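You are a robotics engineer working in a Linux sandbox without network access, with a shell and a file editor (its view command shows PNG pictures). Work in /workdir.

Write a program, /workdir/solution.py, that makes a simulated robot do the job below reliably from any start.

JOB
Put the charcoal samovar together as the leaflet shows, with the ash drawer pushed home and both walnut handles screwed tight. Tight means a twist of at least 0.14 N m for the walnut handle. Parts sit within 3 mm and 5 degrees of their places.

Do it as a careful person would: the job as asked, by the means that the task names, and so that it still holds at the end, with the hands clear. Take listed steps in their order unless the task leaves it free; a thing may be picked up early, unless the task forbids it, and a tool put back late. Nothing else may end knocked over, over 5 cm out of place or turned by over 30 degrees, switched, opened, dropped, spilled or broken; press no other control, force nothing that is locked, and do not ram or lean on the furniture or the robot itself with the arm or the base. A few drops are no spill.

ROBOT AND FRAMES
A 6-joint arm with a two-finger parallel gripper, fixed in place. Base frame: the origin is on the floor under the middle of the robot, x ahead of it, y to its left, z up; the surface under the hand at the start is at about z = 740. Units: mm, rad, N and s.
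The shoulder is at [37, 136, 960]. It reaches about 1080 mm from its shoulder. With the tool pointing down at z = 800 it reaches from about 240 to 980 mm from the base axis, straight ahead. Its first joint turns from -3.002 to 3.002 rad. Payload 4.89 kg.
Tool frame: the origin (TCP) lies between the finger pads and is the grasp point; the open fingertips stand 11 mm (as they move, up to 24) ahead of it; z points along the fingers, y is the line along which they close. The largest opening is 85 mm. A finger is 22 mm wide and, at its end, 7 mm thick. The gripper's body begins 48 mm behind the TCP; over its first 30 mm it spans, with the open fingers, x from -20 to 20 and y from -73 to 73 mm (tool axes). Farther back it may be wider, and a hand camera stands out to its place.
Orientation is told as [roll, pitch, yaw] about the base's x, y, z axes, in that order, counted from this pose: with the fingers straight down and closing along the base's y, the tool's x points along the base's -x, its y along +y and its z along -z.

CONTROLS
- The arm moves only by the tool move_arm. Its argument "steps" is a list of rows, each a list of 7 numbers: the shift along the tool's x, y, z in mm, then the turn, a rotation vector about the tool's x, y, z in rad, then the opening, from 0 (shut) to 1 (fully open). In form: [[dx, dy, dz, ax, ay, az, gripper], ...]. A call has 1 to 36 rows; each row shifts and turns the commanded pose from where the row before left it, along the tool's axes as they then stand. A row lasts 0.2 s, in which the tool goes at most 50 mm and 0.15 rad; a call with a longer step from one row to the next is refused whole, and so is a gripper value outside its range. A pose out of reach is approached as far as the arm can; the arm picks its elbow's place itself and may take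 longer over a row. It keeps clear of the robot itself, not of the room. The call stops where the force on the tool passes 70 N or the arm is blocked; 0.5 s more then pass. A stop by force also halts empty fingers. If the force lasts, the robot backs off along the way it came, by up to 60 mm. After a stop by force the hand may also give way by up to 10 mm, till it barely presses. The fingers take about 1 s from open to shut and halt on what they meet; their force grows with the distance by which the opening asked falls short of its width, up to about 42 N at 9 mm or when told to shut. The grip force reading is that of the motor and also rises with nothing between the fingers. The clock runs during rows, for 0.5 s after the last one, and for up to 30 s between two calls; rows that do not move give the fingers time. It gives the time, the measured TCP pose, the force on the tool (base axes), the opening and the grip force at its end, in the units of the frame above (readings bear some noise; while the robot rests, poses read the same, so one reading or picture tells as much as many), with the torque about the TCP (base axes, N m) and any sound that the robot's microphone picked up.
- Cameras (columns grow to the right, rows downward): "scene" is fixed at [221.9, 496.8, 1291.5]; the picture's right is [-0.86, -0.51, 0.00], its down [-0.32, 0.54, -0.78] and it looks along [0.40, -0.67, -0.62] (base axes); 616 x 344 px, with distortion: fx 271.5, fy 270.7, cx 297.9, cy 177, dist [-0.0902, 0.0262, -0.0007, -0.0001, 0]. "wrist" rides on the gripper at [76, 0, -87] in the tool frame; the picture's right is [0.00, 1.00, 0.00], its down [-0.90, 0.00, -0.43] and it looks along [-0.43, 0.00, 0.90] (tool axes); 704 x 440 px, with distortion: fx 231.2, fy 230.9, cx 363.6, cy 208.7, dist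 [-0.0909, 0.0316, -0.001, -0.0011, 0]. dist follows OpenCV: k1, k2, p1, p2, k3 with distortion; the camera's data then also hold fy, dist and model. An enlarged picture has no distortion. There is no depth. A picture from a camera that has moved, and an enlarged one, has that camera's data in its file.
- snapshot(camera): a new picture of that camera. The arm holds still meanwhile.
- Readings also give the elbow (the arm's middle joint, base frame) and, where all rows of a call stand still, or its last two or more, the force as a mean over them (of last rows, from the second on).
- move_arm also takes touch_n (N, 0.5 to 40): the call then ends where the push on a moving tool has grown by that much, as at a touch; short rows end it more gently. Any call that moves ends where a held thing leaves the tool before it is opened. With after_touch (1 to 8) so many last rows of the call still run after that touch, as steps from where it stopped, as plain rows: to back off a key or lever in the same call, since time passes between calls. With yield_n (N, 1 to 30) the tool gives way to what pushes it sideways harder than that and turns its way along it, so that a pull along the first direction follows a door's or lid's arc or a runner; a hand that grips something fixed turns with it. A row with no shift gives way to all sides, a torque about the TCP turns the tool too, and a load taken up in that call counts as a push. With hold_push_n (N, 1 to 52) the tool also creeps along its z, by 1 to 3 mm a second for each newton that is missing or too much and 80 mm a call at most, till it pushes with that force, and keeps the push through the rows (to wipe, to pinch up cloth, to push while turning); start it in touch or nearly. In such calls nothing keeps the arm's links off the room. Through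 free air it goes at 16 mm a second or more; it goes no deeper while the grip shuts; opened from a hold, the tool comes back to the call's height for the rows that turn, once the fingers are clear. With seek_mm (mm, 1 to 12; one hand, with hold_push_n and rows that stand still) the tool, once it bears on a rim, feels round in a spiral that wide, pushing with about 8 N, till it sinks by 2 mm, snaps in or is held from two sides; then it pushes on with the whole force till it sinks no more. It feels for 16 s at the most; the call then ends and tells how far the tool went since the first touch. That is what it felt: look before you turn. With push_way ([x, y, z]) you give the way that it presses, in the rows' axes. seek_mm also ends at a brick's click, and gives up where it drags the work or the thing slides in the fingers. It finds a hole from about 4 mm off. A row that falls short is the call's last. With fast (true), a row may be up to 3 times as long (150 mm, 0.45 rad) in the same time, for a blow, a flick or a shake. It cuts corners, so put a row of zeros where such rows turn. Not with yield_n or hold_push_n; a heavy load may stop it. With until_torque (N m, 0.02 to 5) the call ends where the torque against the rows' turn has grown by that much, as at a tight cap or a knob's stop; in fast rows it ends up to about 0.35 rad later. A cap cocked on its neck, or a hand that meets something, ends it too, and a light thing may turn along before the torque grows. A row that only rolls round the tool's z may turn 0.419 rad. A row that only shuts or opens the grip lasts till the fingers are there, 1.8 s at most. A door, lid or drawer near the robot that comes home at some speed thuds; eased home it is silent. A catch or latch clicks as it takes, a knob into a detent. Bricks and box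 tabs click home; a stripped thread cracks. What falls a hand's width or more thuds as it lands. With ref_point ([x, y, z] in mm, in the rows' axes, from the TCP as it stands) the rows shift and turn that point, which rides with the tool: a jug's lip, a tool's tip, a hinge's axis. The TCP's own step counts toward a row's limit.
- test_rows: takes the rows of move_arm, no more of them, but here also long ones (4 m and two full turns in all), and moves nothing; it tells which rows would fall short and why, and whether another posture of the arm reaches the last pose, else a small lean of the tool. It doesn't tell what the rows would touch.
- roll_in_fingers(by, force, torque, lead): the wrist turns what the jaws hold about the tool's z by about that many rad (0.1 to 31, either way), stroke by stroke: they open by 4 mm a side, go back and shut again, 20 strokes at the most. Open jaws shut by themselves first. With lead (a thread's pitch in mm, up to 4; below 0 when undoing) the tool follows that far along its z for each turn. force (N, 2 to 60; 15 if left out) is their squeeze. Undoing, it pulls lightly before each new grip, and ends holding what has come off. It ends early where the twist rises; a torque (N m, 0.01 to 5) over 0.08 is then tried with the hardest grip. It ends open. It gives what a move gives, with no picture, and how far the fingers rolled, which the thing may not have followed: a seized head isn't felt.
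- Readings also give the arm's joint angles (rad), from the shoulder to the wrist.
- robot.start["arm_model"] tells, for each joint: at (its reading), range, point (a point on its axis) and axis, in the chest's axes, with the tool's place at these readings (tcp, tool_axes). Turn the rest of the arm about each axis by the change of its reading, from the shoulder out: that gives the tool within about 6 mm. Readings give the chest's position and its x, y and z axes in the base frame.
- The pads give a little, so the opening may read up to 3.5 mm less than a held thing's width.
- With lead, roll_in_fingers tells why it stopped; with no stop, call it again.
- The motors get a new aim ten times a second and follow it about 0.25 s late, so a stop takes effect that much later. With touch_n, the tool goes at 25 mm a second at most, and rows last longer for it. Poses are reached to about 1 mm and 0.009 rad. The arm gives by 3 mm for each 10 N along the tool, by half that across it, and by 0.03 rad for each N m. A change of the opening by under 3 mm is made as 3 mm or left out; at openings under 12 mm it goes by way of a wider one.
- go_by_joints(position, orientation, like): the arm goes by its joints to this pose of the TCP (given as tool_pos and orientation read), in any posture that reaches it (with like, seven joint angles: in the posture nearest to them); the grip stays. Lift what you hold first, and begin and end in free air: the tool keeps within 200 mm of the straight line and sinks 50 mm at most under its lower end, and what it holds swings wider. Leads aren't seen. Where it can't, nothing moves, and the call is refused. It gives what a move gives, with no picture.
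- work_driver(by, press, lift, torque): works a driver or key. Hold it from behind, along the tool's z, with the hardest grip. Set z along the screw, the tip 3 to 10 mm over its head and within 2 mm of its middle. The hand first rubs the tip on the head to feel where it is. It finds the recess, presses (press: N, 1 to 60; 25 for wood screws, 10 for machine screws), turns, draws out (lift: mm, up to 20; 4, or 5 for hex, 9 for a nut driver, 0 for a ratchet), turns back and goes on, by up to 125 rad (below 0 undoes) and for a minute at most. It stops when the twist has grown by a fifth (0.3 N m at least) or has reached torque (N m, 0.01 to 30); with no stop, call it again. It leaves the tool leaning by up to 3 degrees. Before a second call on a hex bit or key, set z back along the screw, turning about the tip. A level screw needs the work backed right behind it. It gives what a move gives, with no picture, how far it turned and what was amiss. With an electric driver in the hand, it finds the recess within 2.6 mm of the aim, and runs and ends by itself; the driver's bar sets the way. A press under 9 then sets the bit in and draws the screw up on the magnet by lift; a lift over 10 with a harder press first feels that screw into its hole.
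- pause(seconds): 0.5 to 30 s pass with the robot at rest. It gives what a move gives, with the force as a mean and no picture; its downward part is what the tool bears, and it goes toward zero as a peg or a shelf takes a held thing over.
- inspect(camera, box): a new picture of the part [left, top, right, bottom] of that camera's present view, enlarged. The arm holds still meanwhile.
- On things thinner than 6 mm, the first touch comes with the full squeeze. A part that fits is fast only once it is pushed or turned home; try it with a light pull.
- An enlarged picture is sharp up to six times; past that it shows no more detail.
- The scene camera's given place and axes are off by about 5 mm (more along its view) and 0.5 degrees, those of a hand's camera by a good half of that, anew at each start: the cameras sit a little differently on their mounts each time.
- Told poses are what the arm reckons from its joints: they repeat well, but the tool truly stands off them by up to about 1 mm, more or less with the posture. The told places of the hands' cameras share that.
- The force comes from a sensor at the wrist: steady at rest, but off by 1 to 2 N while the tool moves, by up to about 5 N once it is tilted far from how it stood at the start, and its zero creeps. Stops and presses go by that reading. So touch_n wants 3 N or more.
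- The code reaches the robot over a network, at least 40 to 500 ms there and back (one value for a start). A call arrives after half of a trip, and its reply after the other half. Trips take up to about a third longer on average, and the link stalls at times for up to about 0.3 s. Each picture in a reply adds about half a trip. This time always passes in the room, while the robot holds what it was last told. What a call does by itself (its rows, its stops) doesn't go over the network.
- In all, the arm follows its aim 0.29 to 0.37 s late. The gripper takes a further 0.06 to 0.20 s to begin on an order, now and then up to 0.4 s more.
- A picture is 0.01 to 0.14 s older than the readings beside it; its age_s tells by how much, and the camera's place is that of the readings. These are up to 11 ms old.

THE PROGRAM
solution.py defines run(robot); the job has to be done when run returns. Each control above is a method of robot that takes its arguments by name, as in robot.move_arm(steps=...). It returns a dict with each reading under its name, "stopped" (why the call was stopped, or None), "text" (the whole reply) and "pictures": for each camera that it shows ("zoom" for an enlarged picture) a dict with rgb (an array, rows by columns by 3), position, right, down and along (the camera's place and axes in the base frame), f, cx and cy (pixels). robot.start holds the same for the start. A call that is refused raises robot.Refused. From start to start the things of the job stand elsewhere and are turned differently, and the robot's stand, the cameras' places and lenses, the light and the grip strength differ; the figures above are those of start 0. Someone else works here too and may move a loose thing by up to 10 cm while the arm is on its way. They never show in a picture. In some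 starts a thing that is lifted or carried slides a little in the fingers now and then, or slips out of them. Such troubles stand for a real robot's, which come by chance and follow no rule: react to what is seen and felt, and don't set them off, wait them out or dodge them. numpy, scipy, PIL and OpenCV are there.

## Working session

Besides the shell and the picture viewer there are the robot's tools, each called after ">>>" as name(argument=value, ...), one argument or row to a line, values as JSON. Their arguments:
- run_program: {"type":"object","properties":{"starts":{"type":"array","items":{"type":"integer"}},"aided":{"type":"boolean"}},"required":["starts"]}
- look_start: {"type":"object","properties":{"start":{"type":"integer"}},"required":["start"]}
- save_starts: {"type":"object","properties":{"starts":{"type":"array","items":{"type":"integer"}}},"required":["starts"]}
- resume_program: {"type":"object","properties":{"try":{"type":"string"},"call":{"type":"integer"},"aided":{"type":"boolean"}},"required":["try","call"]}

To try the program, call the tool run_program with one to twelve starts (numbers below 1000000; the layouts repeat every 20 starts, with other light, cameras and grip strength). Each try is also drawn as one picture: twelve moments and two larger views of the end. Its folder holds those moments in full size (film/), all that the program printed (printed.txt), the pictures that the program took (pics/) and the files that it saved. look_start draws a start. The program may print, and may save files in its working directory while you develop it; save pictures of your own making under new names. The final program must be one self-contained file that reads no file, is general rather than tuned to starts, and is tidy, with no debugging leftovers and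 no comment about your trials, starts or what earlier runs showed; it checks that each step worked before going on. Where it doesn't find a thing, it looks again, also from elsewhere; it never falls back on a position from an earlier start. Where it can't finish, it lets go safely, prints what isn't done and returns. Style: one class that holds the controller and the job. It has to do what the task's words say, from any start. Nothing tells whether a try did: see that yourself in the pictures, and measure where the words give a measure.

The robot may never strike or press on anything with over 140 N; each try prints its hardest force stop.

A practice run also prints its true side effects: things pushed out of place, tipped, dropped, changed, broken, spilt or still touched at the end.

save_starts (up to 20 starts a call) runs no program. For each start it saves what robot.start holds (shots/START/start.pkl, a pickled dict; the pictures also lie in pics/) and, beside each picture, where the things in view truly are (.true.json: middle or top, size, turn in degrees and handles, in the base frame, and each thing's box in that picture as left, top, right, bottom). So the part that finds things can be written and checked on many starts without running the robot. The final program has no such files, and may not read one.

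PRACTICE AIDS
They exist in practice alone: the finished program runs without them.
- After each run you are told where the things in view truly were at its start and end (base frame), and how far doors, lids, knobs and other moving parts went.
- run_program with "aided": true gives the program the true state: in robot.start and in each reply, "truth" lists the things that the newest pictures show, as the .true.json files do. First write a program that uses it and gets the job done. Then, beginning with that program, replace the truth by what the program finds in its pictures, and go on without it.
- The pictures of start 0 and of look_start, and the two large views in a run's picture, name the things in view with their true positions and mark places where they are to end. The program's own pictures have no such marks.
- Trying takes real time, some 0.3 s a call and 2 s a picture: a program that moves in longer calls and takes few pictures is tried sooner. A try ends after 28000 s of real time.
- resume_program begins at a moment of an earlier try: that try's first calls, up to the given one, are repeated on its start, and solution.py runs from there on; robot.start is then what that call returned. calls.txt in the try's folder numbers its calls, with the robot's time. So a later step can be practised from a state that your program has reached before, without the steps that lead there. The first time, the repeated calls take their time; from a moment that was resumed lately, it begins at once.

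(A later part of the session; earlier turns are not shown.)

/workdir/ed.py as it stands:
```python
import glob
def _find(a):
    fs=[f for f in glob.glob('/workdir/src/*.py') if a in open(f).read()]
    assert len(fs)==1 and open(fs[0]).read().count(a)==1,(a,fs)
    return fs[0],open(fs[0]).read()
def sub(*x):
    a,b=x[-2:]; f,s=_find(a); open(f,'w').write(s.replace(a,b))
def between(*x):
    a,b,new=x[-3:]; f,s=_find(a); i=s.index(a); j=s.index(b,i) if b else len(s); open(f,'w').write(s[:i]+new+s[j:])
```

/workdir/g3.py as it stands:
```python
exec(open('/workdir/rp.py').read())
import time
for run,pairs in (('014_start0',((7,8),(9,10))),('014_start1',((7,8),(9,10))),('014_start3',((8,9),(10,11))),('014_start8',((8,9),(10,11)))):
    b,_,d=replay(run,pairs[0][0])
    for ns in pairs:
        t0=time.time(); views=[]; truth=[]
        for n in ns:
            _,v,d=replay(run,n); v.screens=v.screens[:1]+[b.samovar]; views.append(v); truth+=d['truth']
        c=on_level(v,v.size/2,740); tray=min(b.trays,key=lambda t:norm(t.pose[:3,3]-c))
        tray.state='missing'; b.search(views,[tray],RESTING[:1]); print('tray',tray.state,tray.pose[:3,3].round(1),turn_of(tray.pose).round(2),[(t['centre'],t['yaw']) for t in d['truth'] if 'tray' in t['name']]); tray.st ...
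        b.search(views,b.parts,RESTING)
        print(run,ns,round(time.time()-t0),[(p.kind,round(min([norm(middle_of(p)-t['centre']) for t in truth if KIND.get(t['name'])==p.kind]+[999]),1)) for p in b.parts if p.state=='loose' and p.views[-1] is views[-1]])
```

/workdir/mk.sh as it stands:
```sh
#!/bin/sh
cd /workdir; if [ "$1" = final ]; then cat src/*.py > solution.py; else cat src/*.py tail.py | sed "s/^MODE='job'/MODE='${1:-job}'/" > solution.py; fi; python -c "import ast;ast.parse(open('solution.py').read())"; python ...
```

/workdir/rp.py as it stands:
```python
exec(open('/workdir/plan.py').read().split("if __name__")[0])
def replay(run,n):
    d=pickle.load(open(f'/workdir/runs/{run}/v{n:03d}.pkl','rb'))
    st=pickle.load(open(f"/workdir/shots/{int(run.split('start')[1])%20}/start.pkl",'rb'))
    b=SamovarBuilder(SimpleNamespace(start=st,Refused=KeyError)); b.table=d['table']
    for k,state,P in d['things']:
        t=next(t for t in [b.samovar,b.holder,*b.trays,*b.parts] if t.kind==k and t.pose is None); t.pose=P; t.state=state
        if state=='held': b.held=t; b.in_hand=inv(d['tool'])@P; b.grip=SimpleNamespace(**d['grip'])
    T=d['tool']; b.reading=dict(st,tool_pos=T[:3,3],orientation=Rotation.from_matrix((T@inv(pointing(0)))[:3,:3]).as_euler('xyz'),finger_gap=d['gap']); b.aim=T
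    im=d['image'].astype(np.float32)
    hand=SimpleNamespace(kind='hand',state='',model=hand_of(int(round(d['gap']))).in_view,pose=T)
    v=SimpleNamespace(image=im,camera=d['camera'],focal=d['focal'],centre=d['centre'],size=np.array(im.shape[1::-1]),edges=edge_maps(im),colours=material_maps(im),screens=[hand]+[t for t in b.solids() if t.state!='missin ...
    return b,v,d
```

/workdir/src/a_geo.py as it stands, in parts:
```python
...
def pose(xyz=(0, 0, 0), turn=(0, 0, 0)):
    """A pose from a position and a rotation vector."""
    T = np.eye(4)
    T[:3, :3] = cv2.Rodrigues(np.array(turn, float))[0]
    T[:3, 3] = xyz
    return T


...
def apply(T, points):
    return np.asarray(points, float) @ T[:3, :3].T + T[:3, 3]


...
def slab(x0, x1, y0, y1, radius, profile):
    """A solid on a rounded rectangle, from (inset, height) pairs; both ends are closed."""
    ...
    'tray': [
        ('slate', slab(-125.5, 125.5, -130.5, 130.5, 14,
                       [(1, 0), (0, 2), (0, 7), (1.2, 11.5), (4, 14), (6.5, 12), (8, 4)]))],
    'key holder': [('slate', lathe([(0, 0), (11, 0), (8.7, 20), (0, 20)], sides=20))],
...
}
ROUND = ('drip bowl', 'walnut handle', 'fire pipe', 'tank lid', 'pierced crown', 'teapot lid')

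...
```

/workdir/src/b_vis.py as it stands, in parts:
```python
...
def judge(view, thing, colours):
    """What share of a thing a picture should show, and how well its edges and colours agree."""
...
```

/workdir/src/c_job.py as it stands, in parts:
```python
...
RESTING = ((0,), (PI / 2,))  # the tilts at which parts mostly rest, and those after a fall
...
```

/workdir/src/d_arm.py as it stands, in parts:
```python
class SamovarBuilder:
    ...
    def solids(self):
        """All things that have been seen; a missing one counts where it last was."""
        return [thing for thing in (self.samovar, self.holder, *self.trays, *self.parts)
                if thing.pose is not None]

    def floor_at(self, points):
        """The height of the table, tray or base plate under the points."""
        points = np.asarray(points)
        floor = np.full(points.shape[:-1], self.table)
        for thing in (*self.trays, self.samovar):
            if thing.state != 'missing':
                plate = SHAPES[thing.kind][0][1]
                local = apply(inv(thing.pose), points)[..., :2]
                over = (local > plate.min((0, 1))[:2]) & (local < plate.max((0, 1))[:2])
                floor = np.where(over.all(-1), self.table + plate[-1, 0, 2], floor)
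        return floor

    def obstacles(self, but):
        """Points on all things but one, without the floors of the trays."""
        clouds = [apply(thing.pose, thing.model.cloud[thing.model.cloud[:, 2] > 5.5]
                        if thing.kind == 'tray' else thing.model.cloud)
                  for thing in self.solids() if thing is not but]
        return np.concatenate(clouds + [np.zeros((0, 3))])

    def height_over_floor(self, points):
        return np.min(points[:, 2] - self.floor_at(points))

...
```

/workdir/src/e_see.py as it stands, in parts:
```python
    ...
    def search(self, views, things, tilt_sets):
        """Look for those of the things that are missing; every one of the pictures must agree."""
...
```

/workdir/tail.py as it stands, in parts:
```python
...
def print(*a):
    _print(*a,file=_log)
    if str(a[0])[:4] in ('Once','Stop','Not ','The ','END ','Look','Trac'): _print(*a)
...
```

View /workdir/m.png

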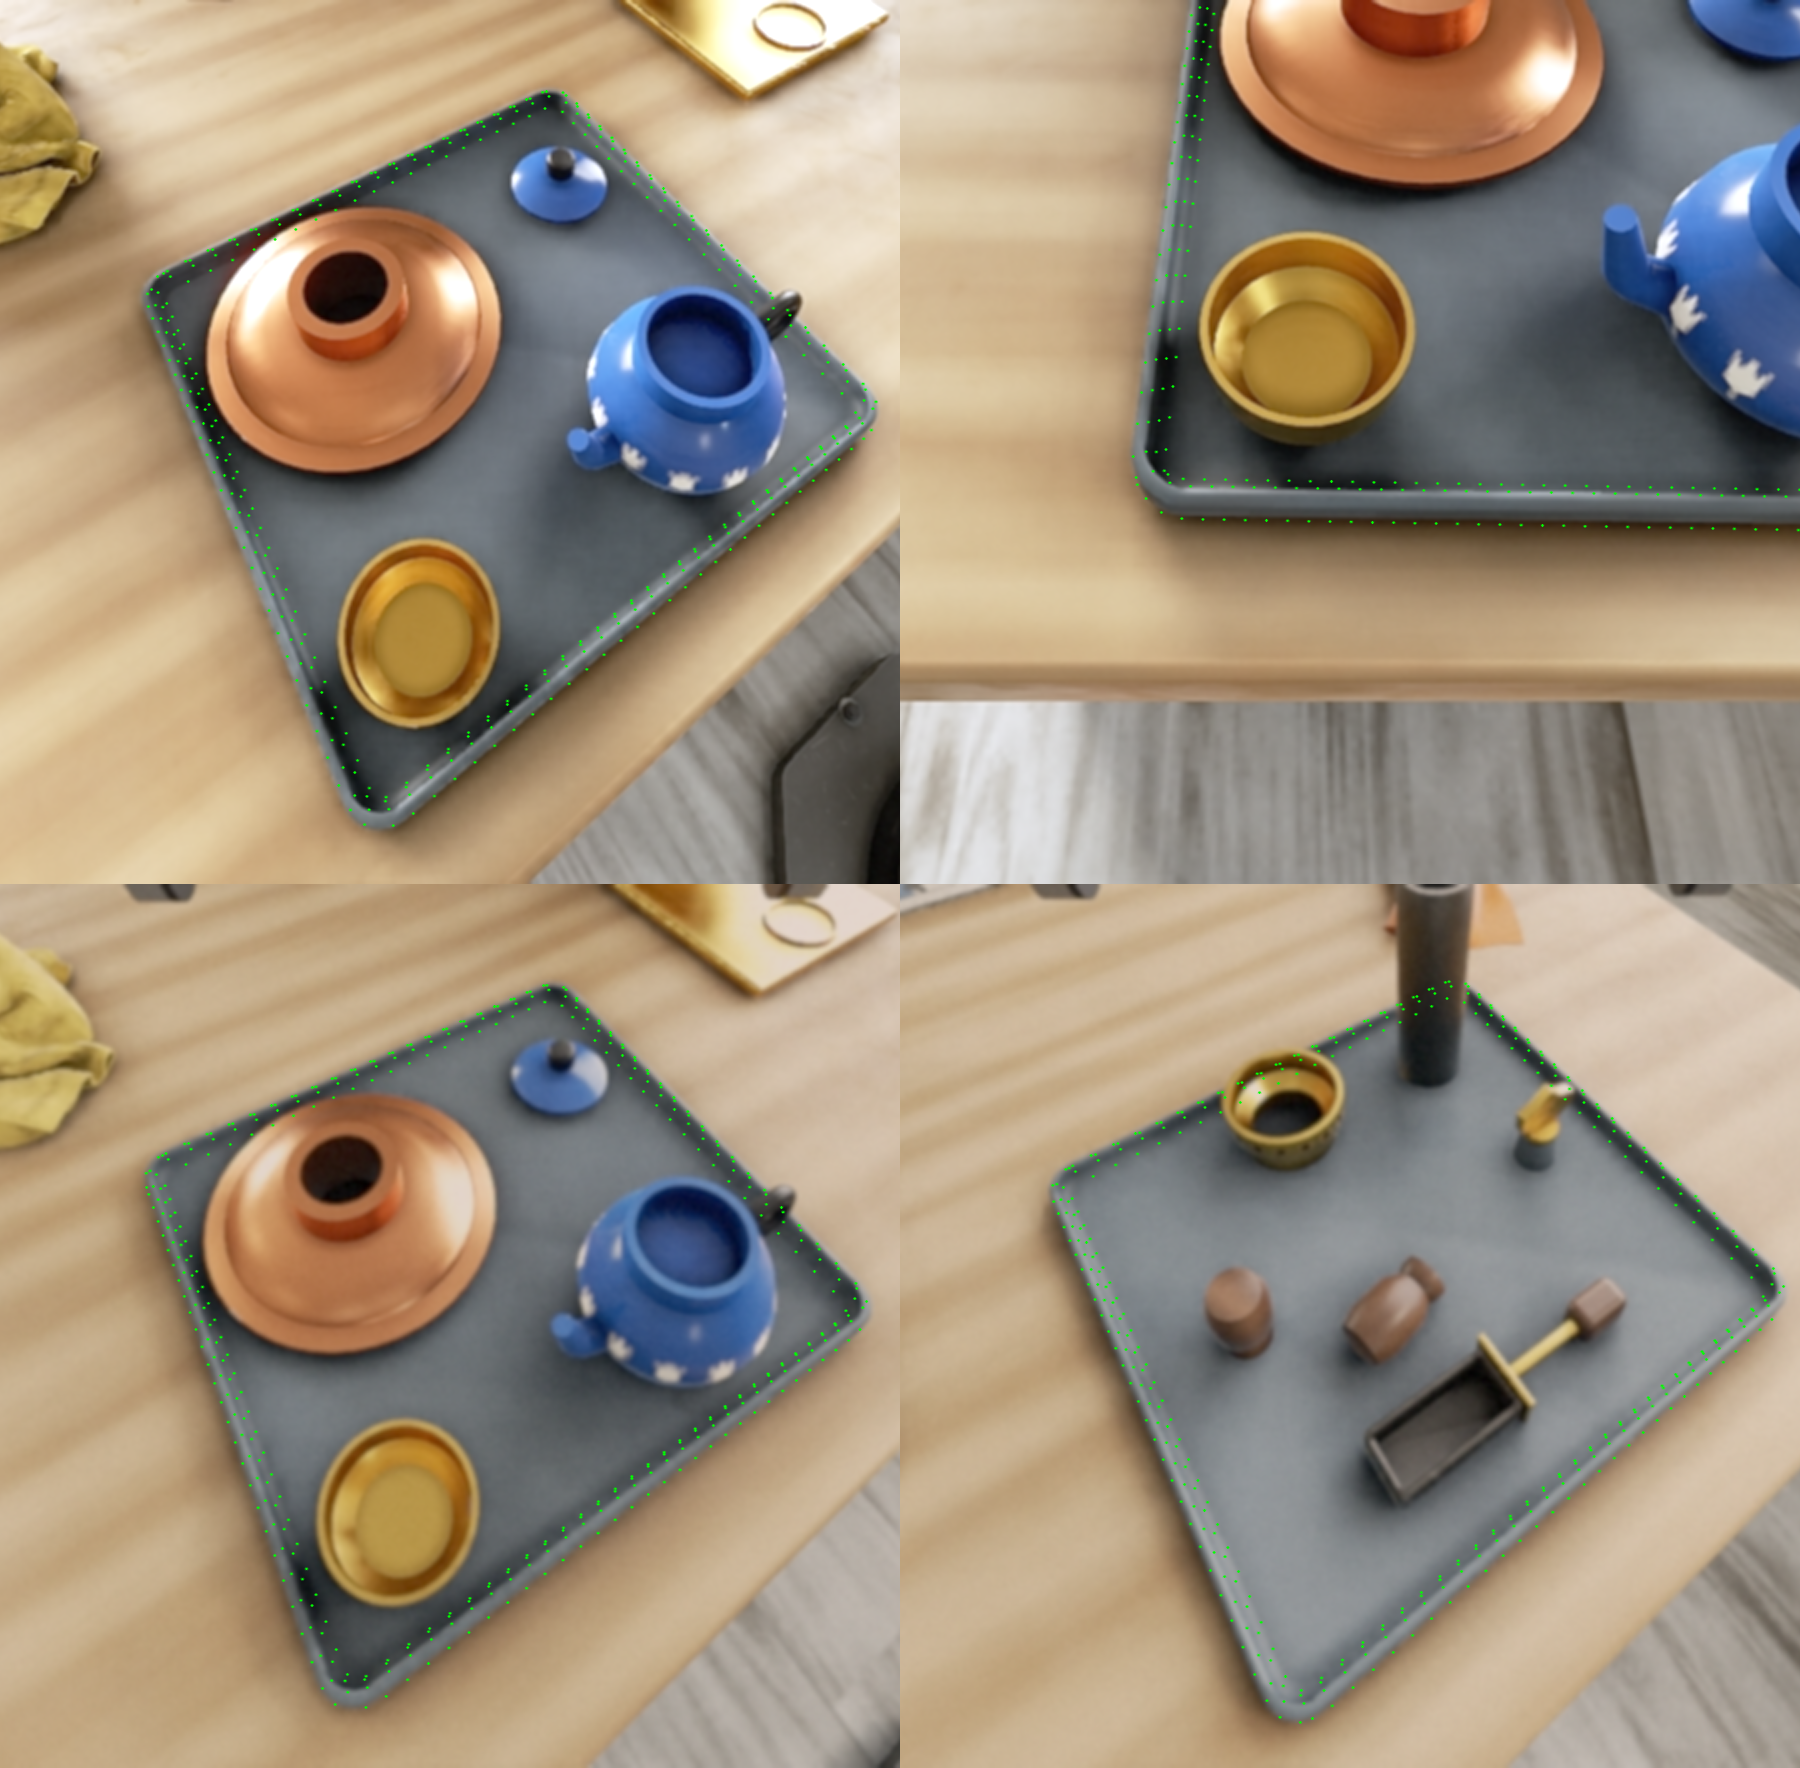

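```bash
cd /workdir && cat > e3.py <<'E'
from ed import *
sub('''        ('slate', slab(-125.5, 125.5, -130.5, 130.5, 14,
                       [(1, 0), (0, 2), (0, 7), (1.2, 11.5), (4, 14), (6.5, 12), (8, 4)]))],''','''        ('slate', slab(-125, 125, -130, 130, 14,
                       [(0, 0), (0, 7), (0.6, 11), (2, 13.2), (4, 14)]))],''')
sub('''ROUND = (''','''FLOORS = {'tray': 4, 'samovar': 12}  # how high things lie on these; a tray's rim is 8 mm wide
ROUND = (''')
sub("self.table + plate[-1, 0, 2], floor)","self.table + FLOORS[thing.kind], floor)")
between('        clouds = [apply(thing.pose, thing.model.cloud[thing','    def height_over_floor','''        clouds = [np.zeros((0, 3))]
        for thing in self.solids():
            cloud = thing.model.cloud
            if thing.kind == 'tray':
                cloud = cloud[(np.abs(cloud) > thing.model.corners.max(0) - 8)[:, :2].any(1)]
            if thing is not but:
                clouds.append(apply(thing.pose, cloud))
        return np.concatenate(clouds)

''')
E
python e3.py && ./mk.sh && sed -i 's/^        b.search(views,b.parts,RESTING)/        #/' g3.py && python g3.py | grep ^tray; cat > g5.py <<'E'
exec(open('/workdir/rp.py').read())
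for run in ('014_start0','014_start1','014_start3','014_start8'):
    b,v,d=replay(run,1); v.screens=v.screens[:1]
    things=[b.samovar,*b.trays]; b.search([v],things,RESTING[:1])
    print([(t.state,t.pose is not None and t.pose[:3,3].round(0).tolist(),t.pose is not None and [round(float(x),2) for x in vars(judge(v,t,v.colours)).values()]) for t in things])
E
python g5.py
```

```text
tray loose [489.4 272.3 740.1] [0.   0.   0.03] [([489.0, 274.0, 747.0], -91.0)]
tray loose [ 498.6 -303.3  740.1] [ 0.    0.   -0.07] [([498.0, -303.0, 752.0], -95.0)]
tray loose [439.1 309.7 740.1] [-0.    0.   -1.57] [([444.0, 314.0, 747.0], -90.0)]
tray loose [ 452.  -261.1  740. ] [0. 0. 0.] [([450.0, -260.0, 752.0], -90.0)]
tray loose [597.4 182.8 740.2] [-0.    0.    3.11] [([601.0, 181.0, 747.0], -93.0)]
tray loose [ 601.5 -410.1  740. ] [-0.    0.   -3.14] [([600.0, -410.0, 752.0], -90.0)]
tray loose [497.3 161.5 739.4] [0. 0. 0.] [([498.0, 162.0, 747.0], -90.0)]
tray loose [ 493.9 -408.7  739.3] [ 0.    0.   -0.03] [([494.0, -408.0, 752.0], -92.0)]
[('loose', [699.0, -22.0, 740.0], [1.0, 0.8, 0.65]), ('loose', [503.0, -312.0, 740.0], [0.87, 0.9, 0.74]), ('loose', [442.0, 276.0, 740.0], [0.81, 0.54, 0.59])]
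[('loose', [641.0, 30.0, 740.0], [1.0, 0.8, 0.74]), ('loose', [445.0, -265.0, 740.0], [0.87, 0.8, 0.79]), ('missing', False, False)]
[('loose', [791.0, -116.0, 740.0], [0.78, 0.7, 0.81]), ('loose', [589.0, 183.0, 740.0], [1.0, 0.64, 0.4]), ('missing', False, False)]
[('loose', [689.0, -120.0, 740.0], [1.0, 0.76, 0.74]), ('loose', [467.0, 163.0, 740.0], [0.94, 0.63, 0.49]), ('missing', False, False)]
```

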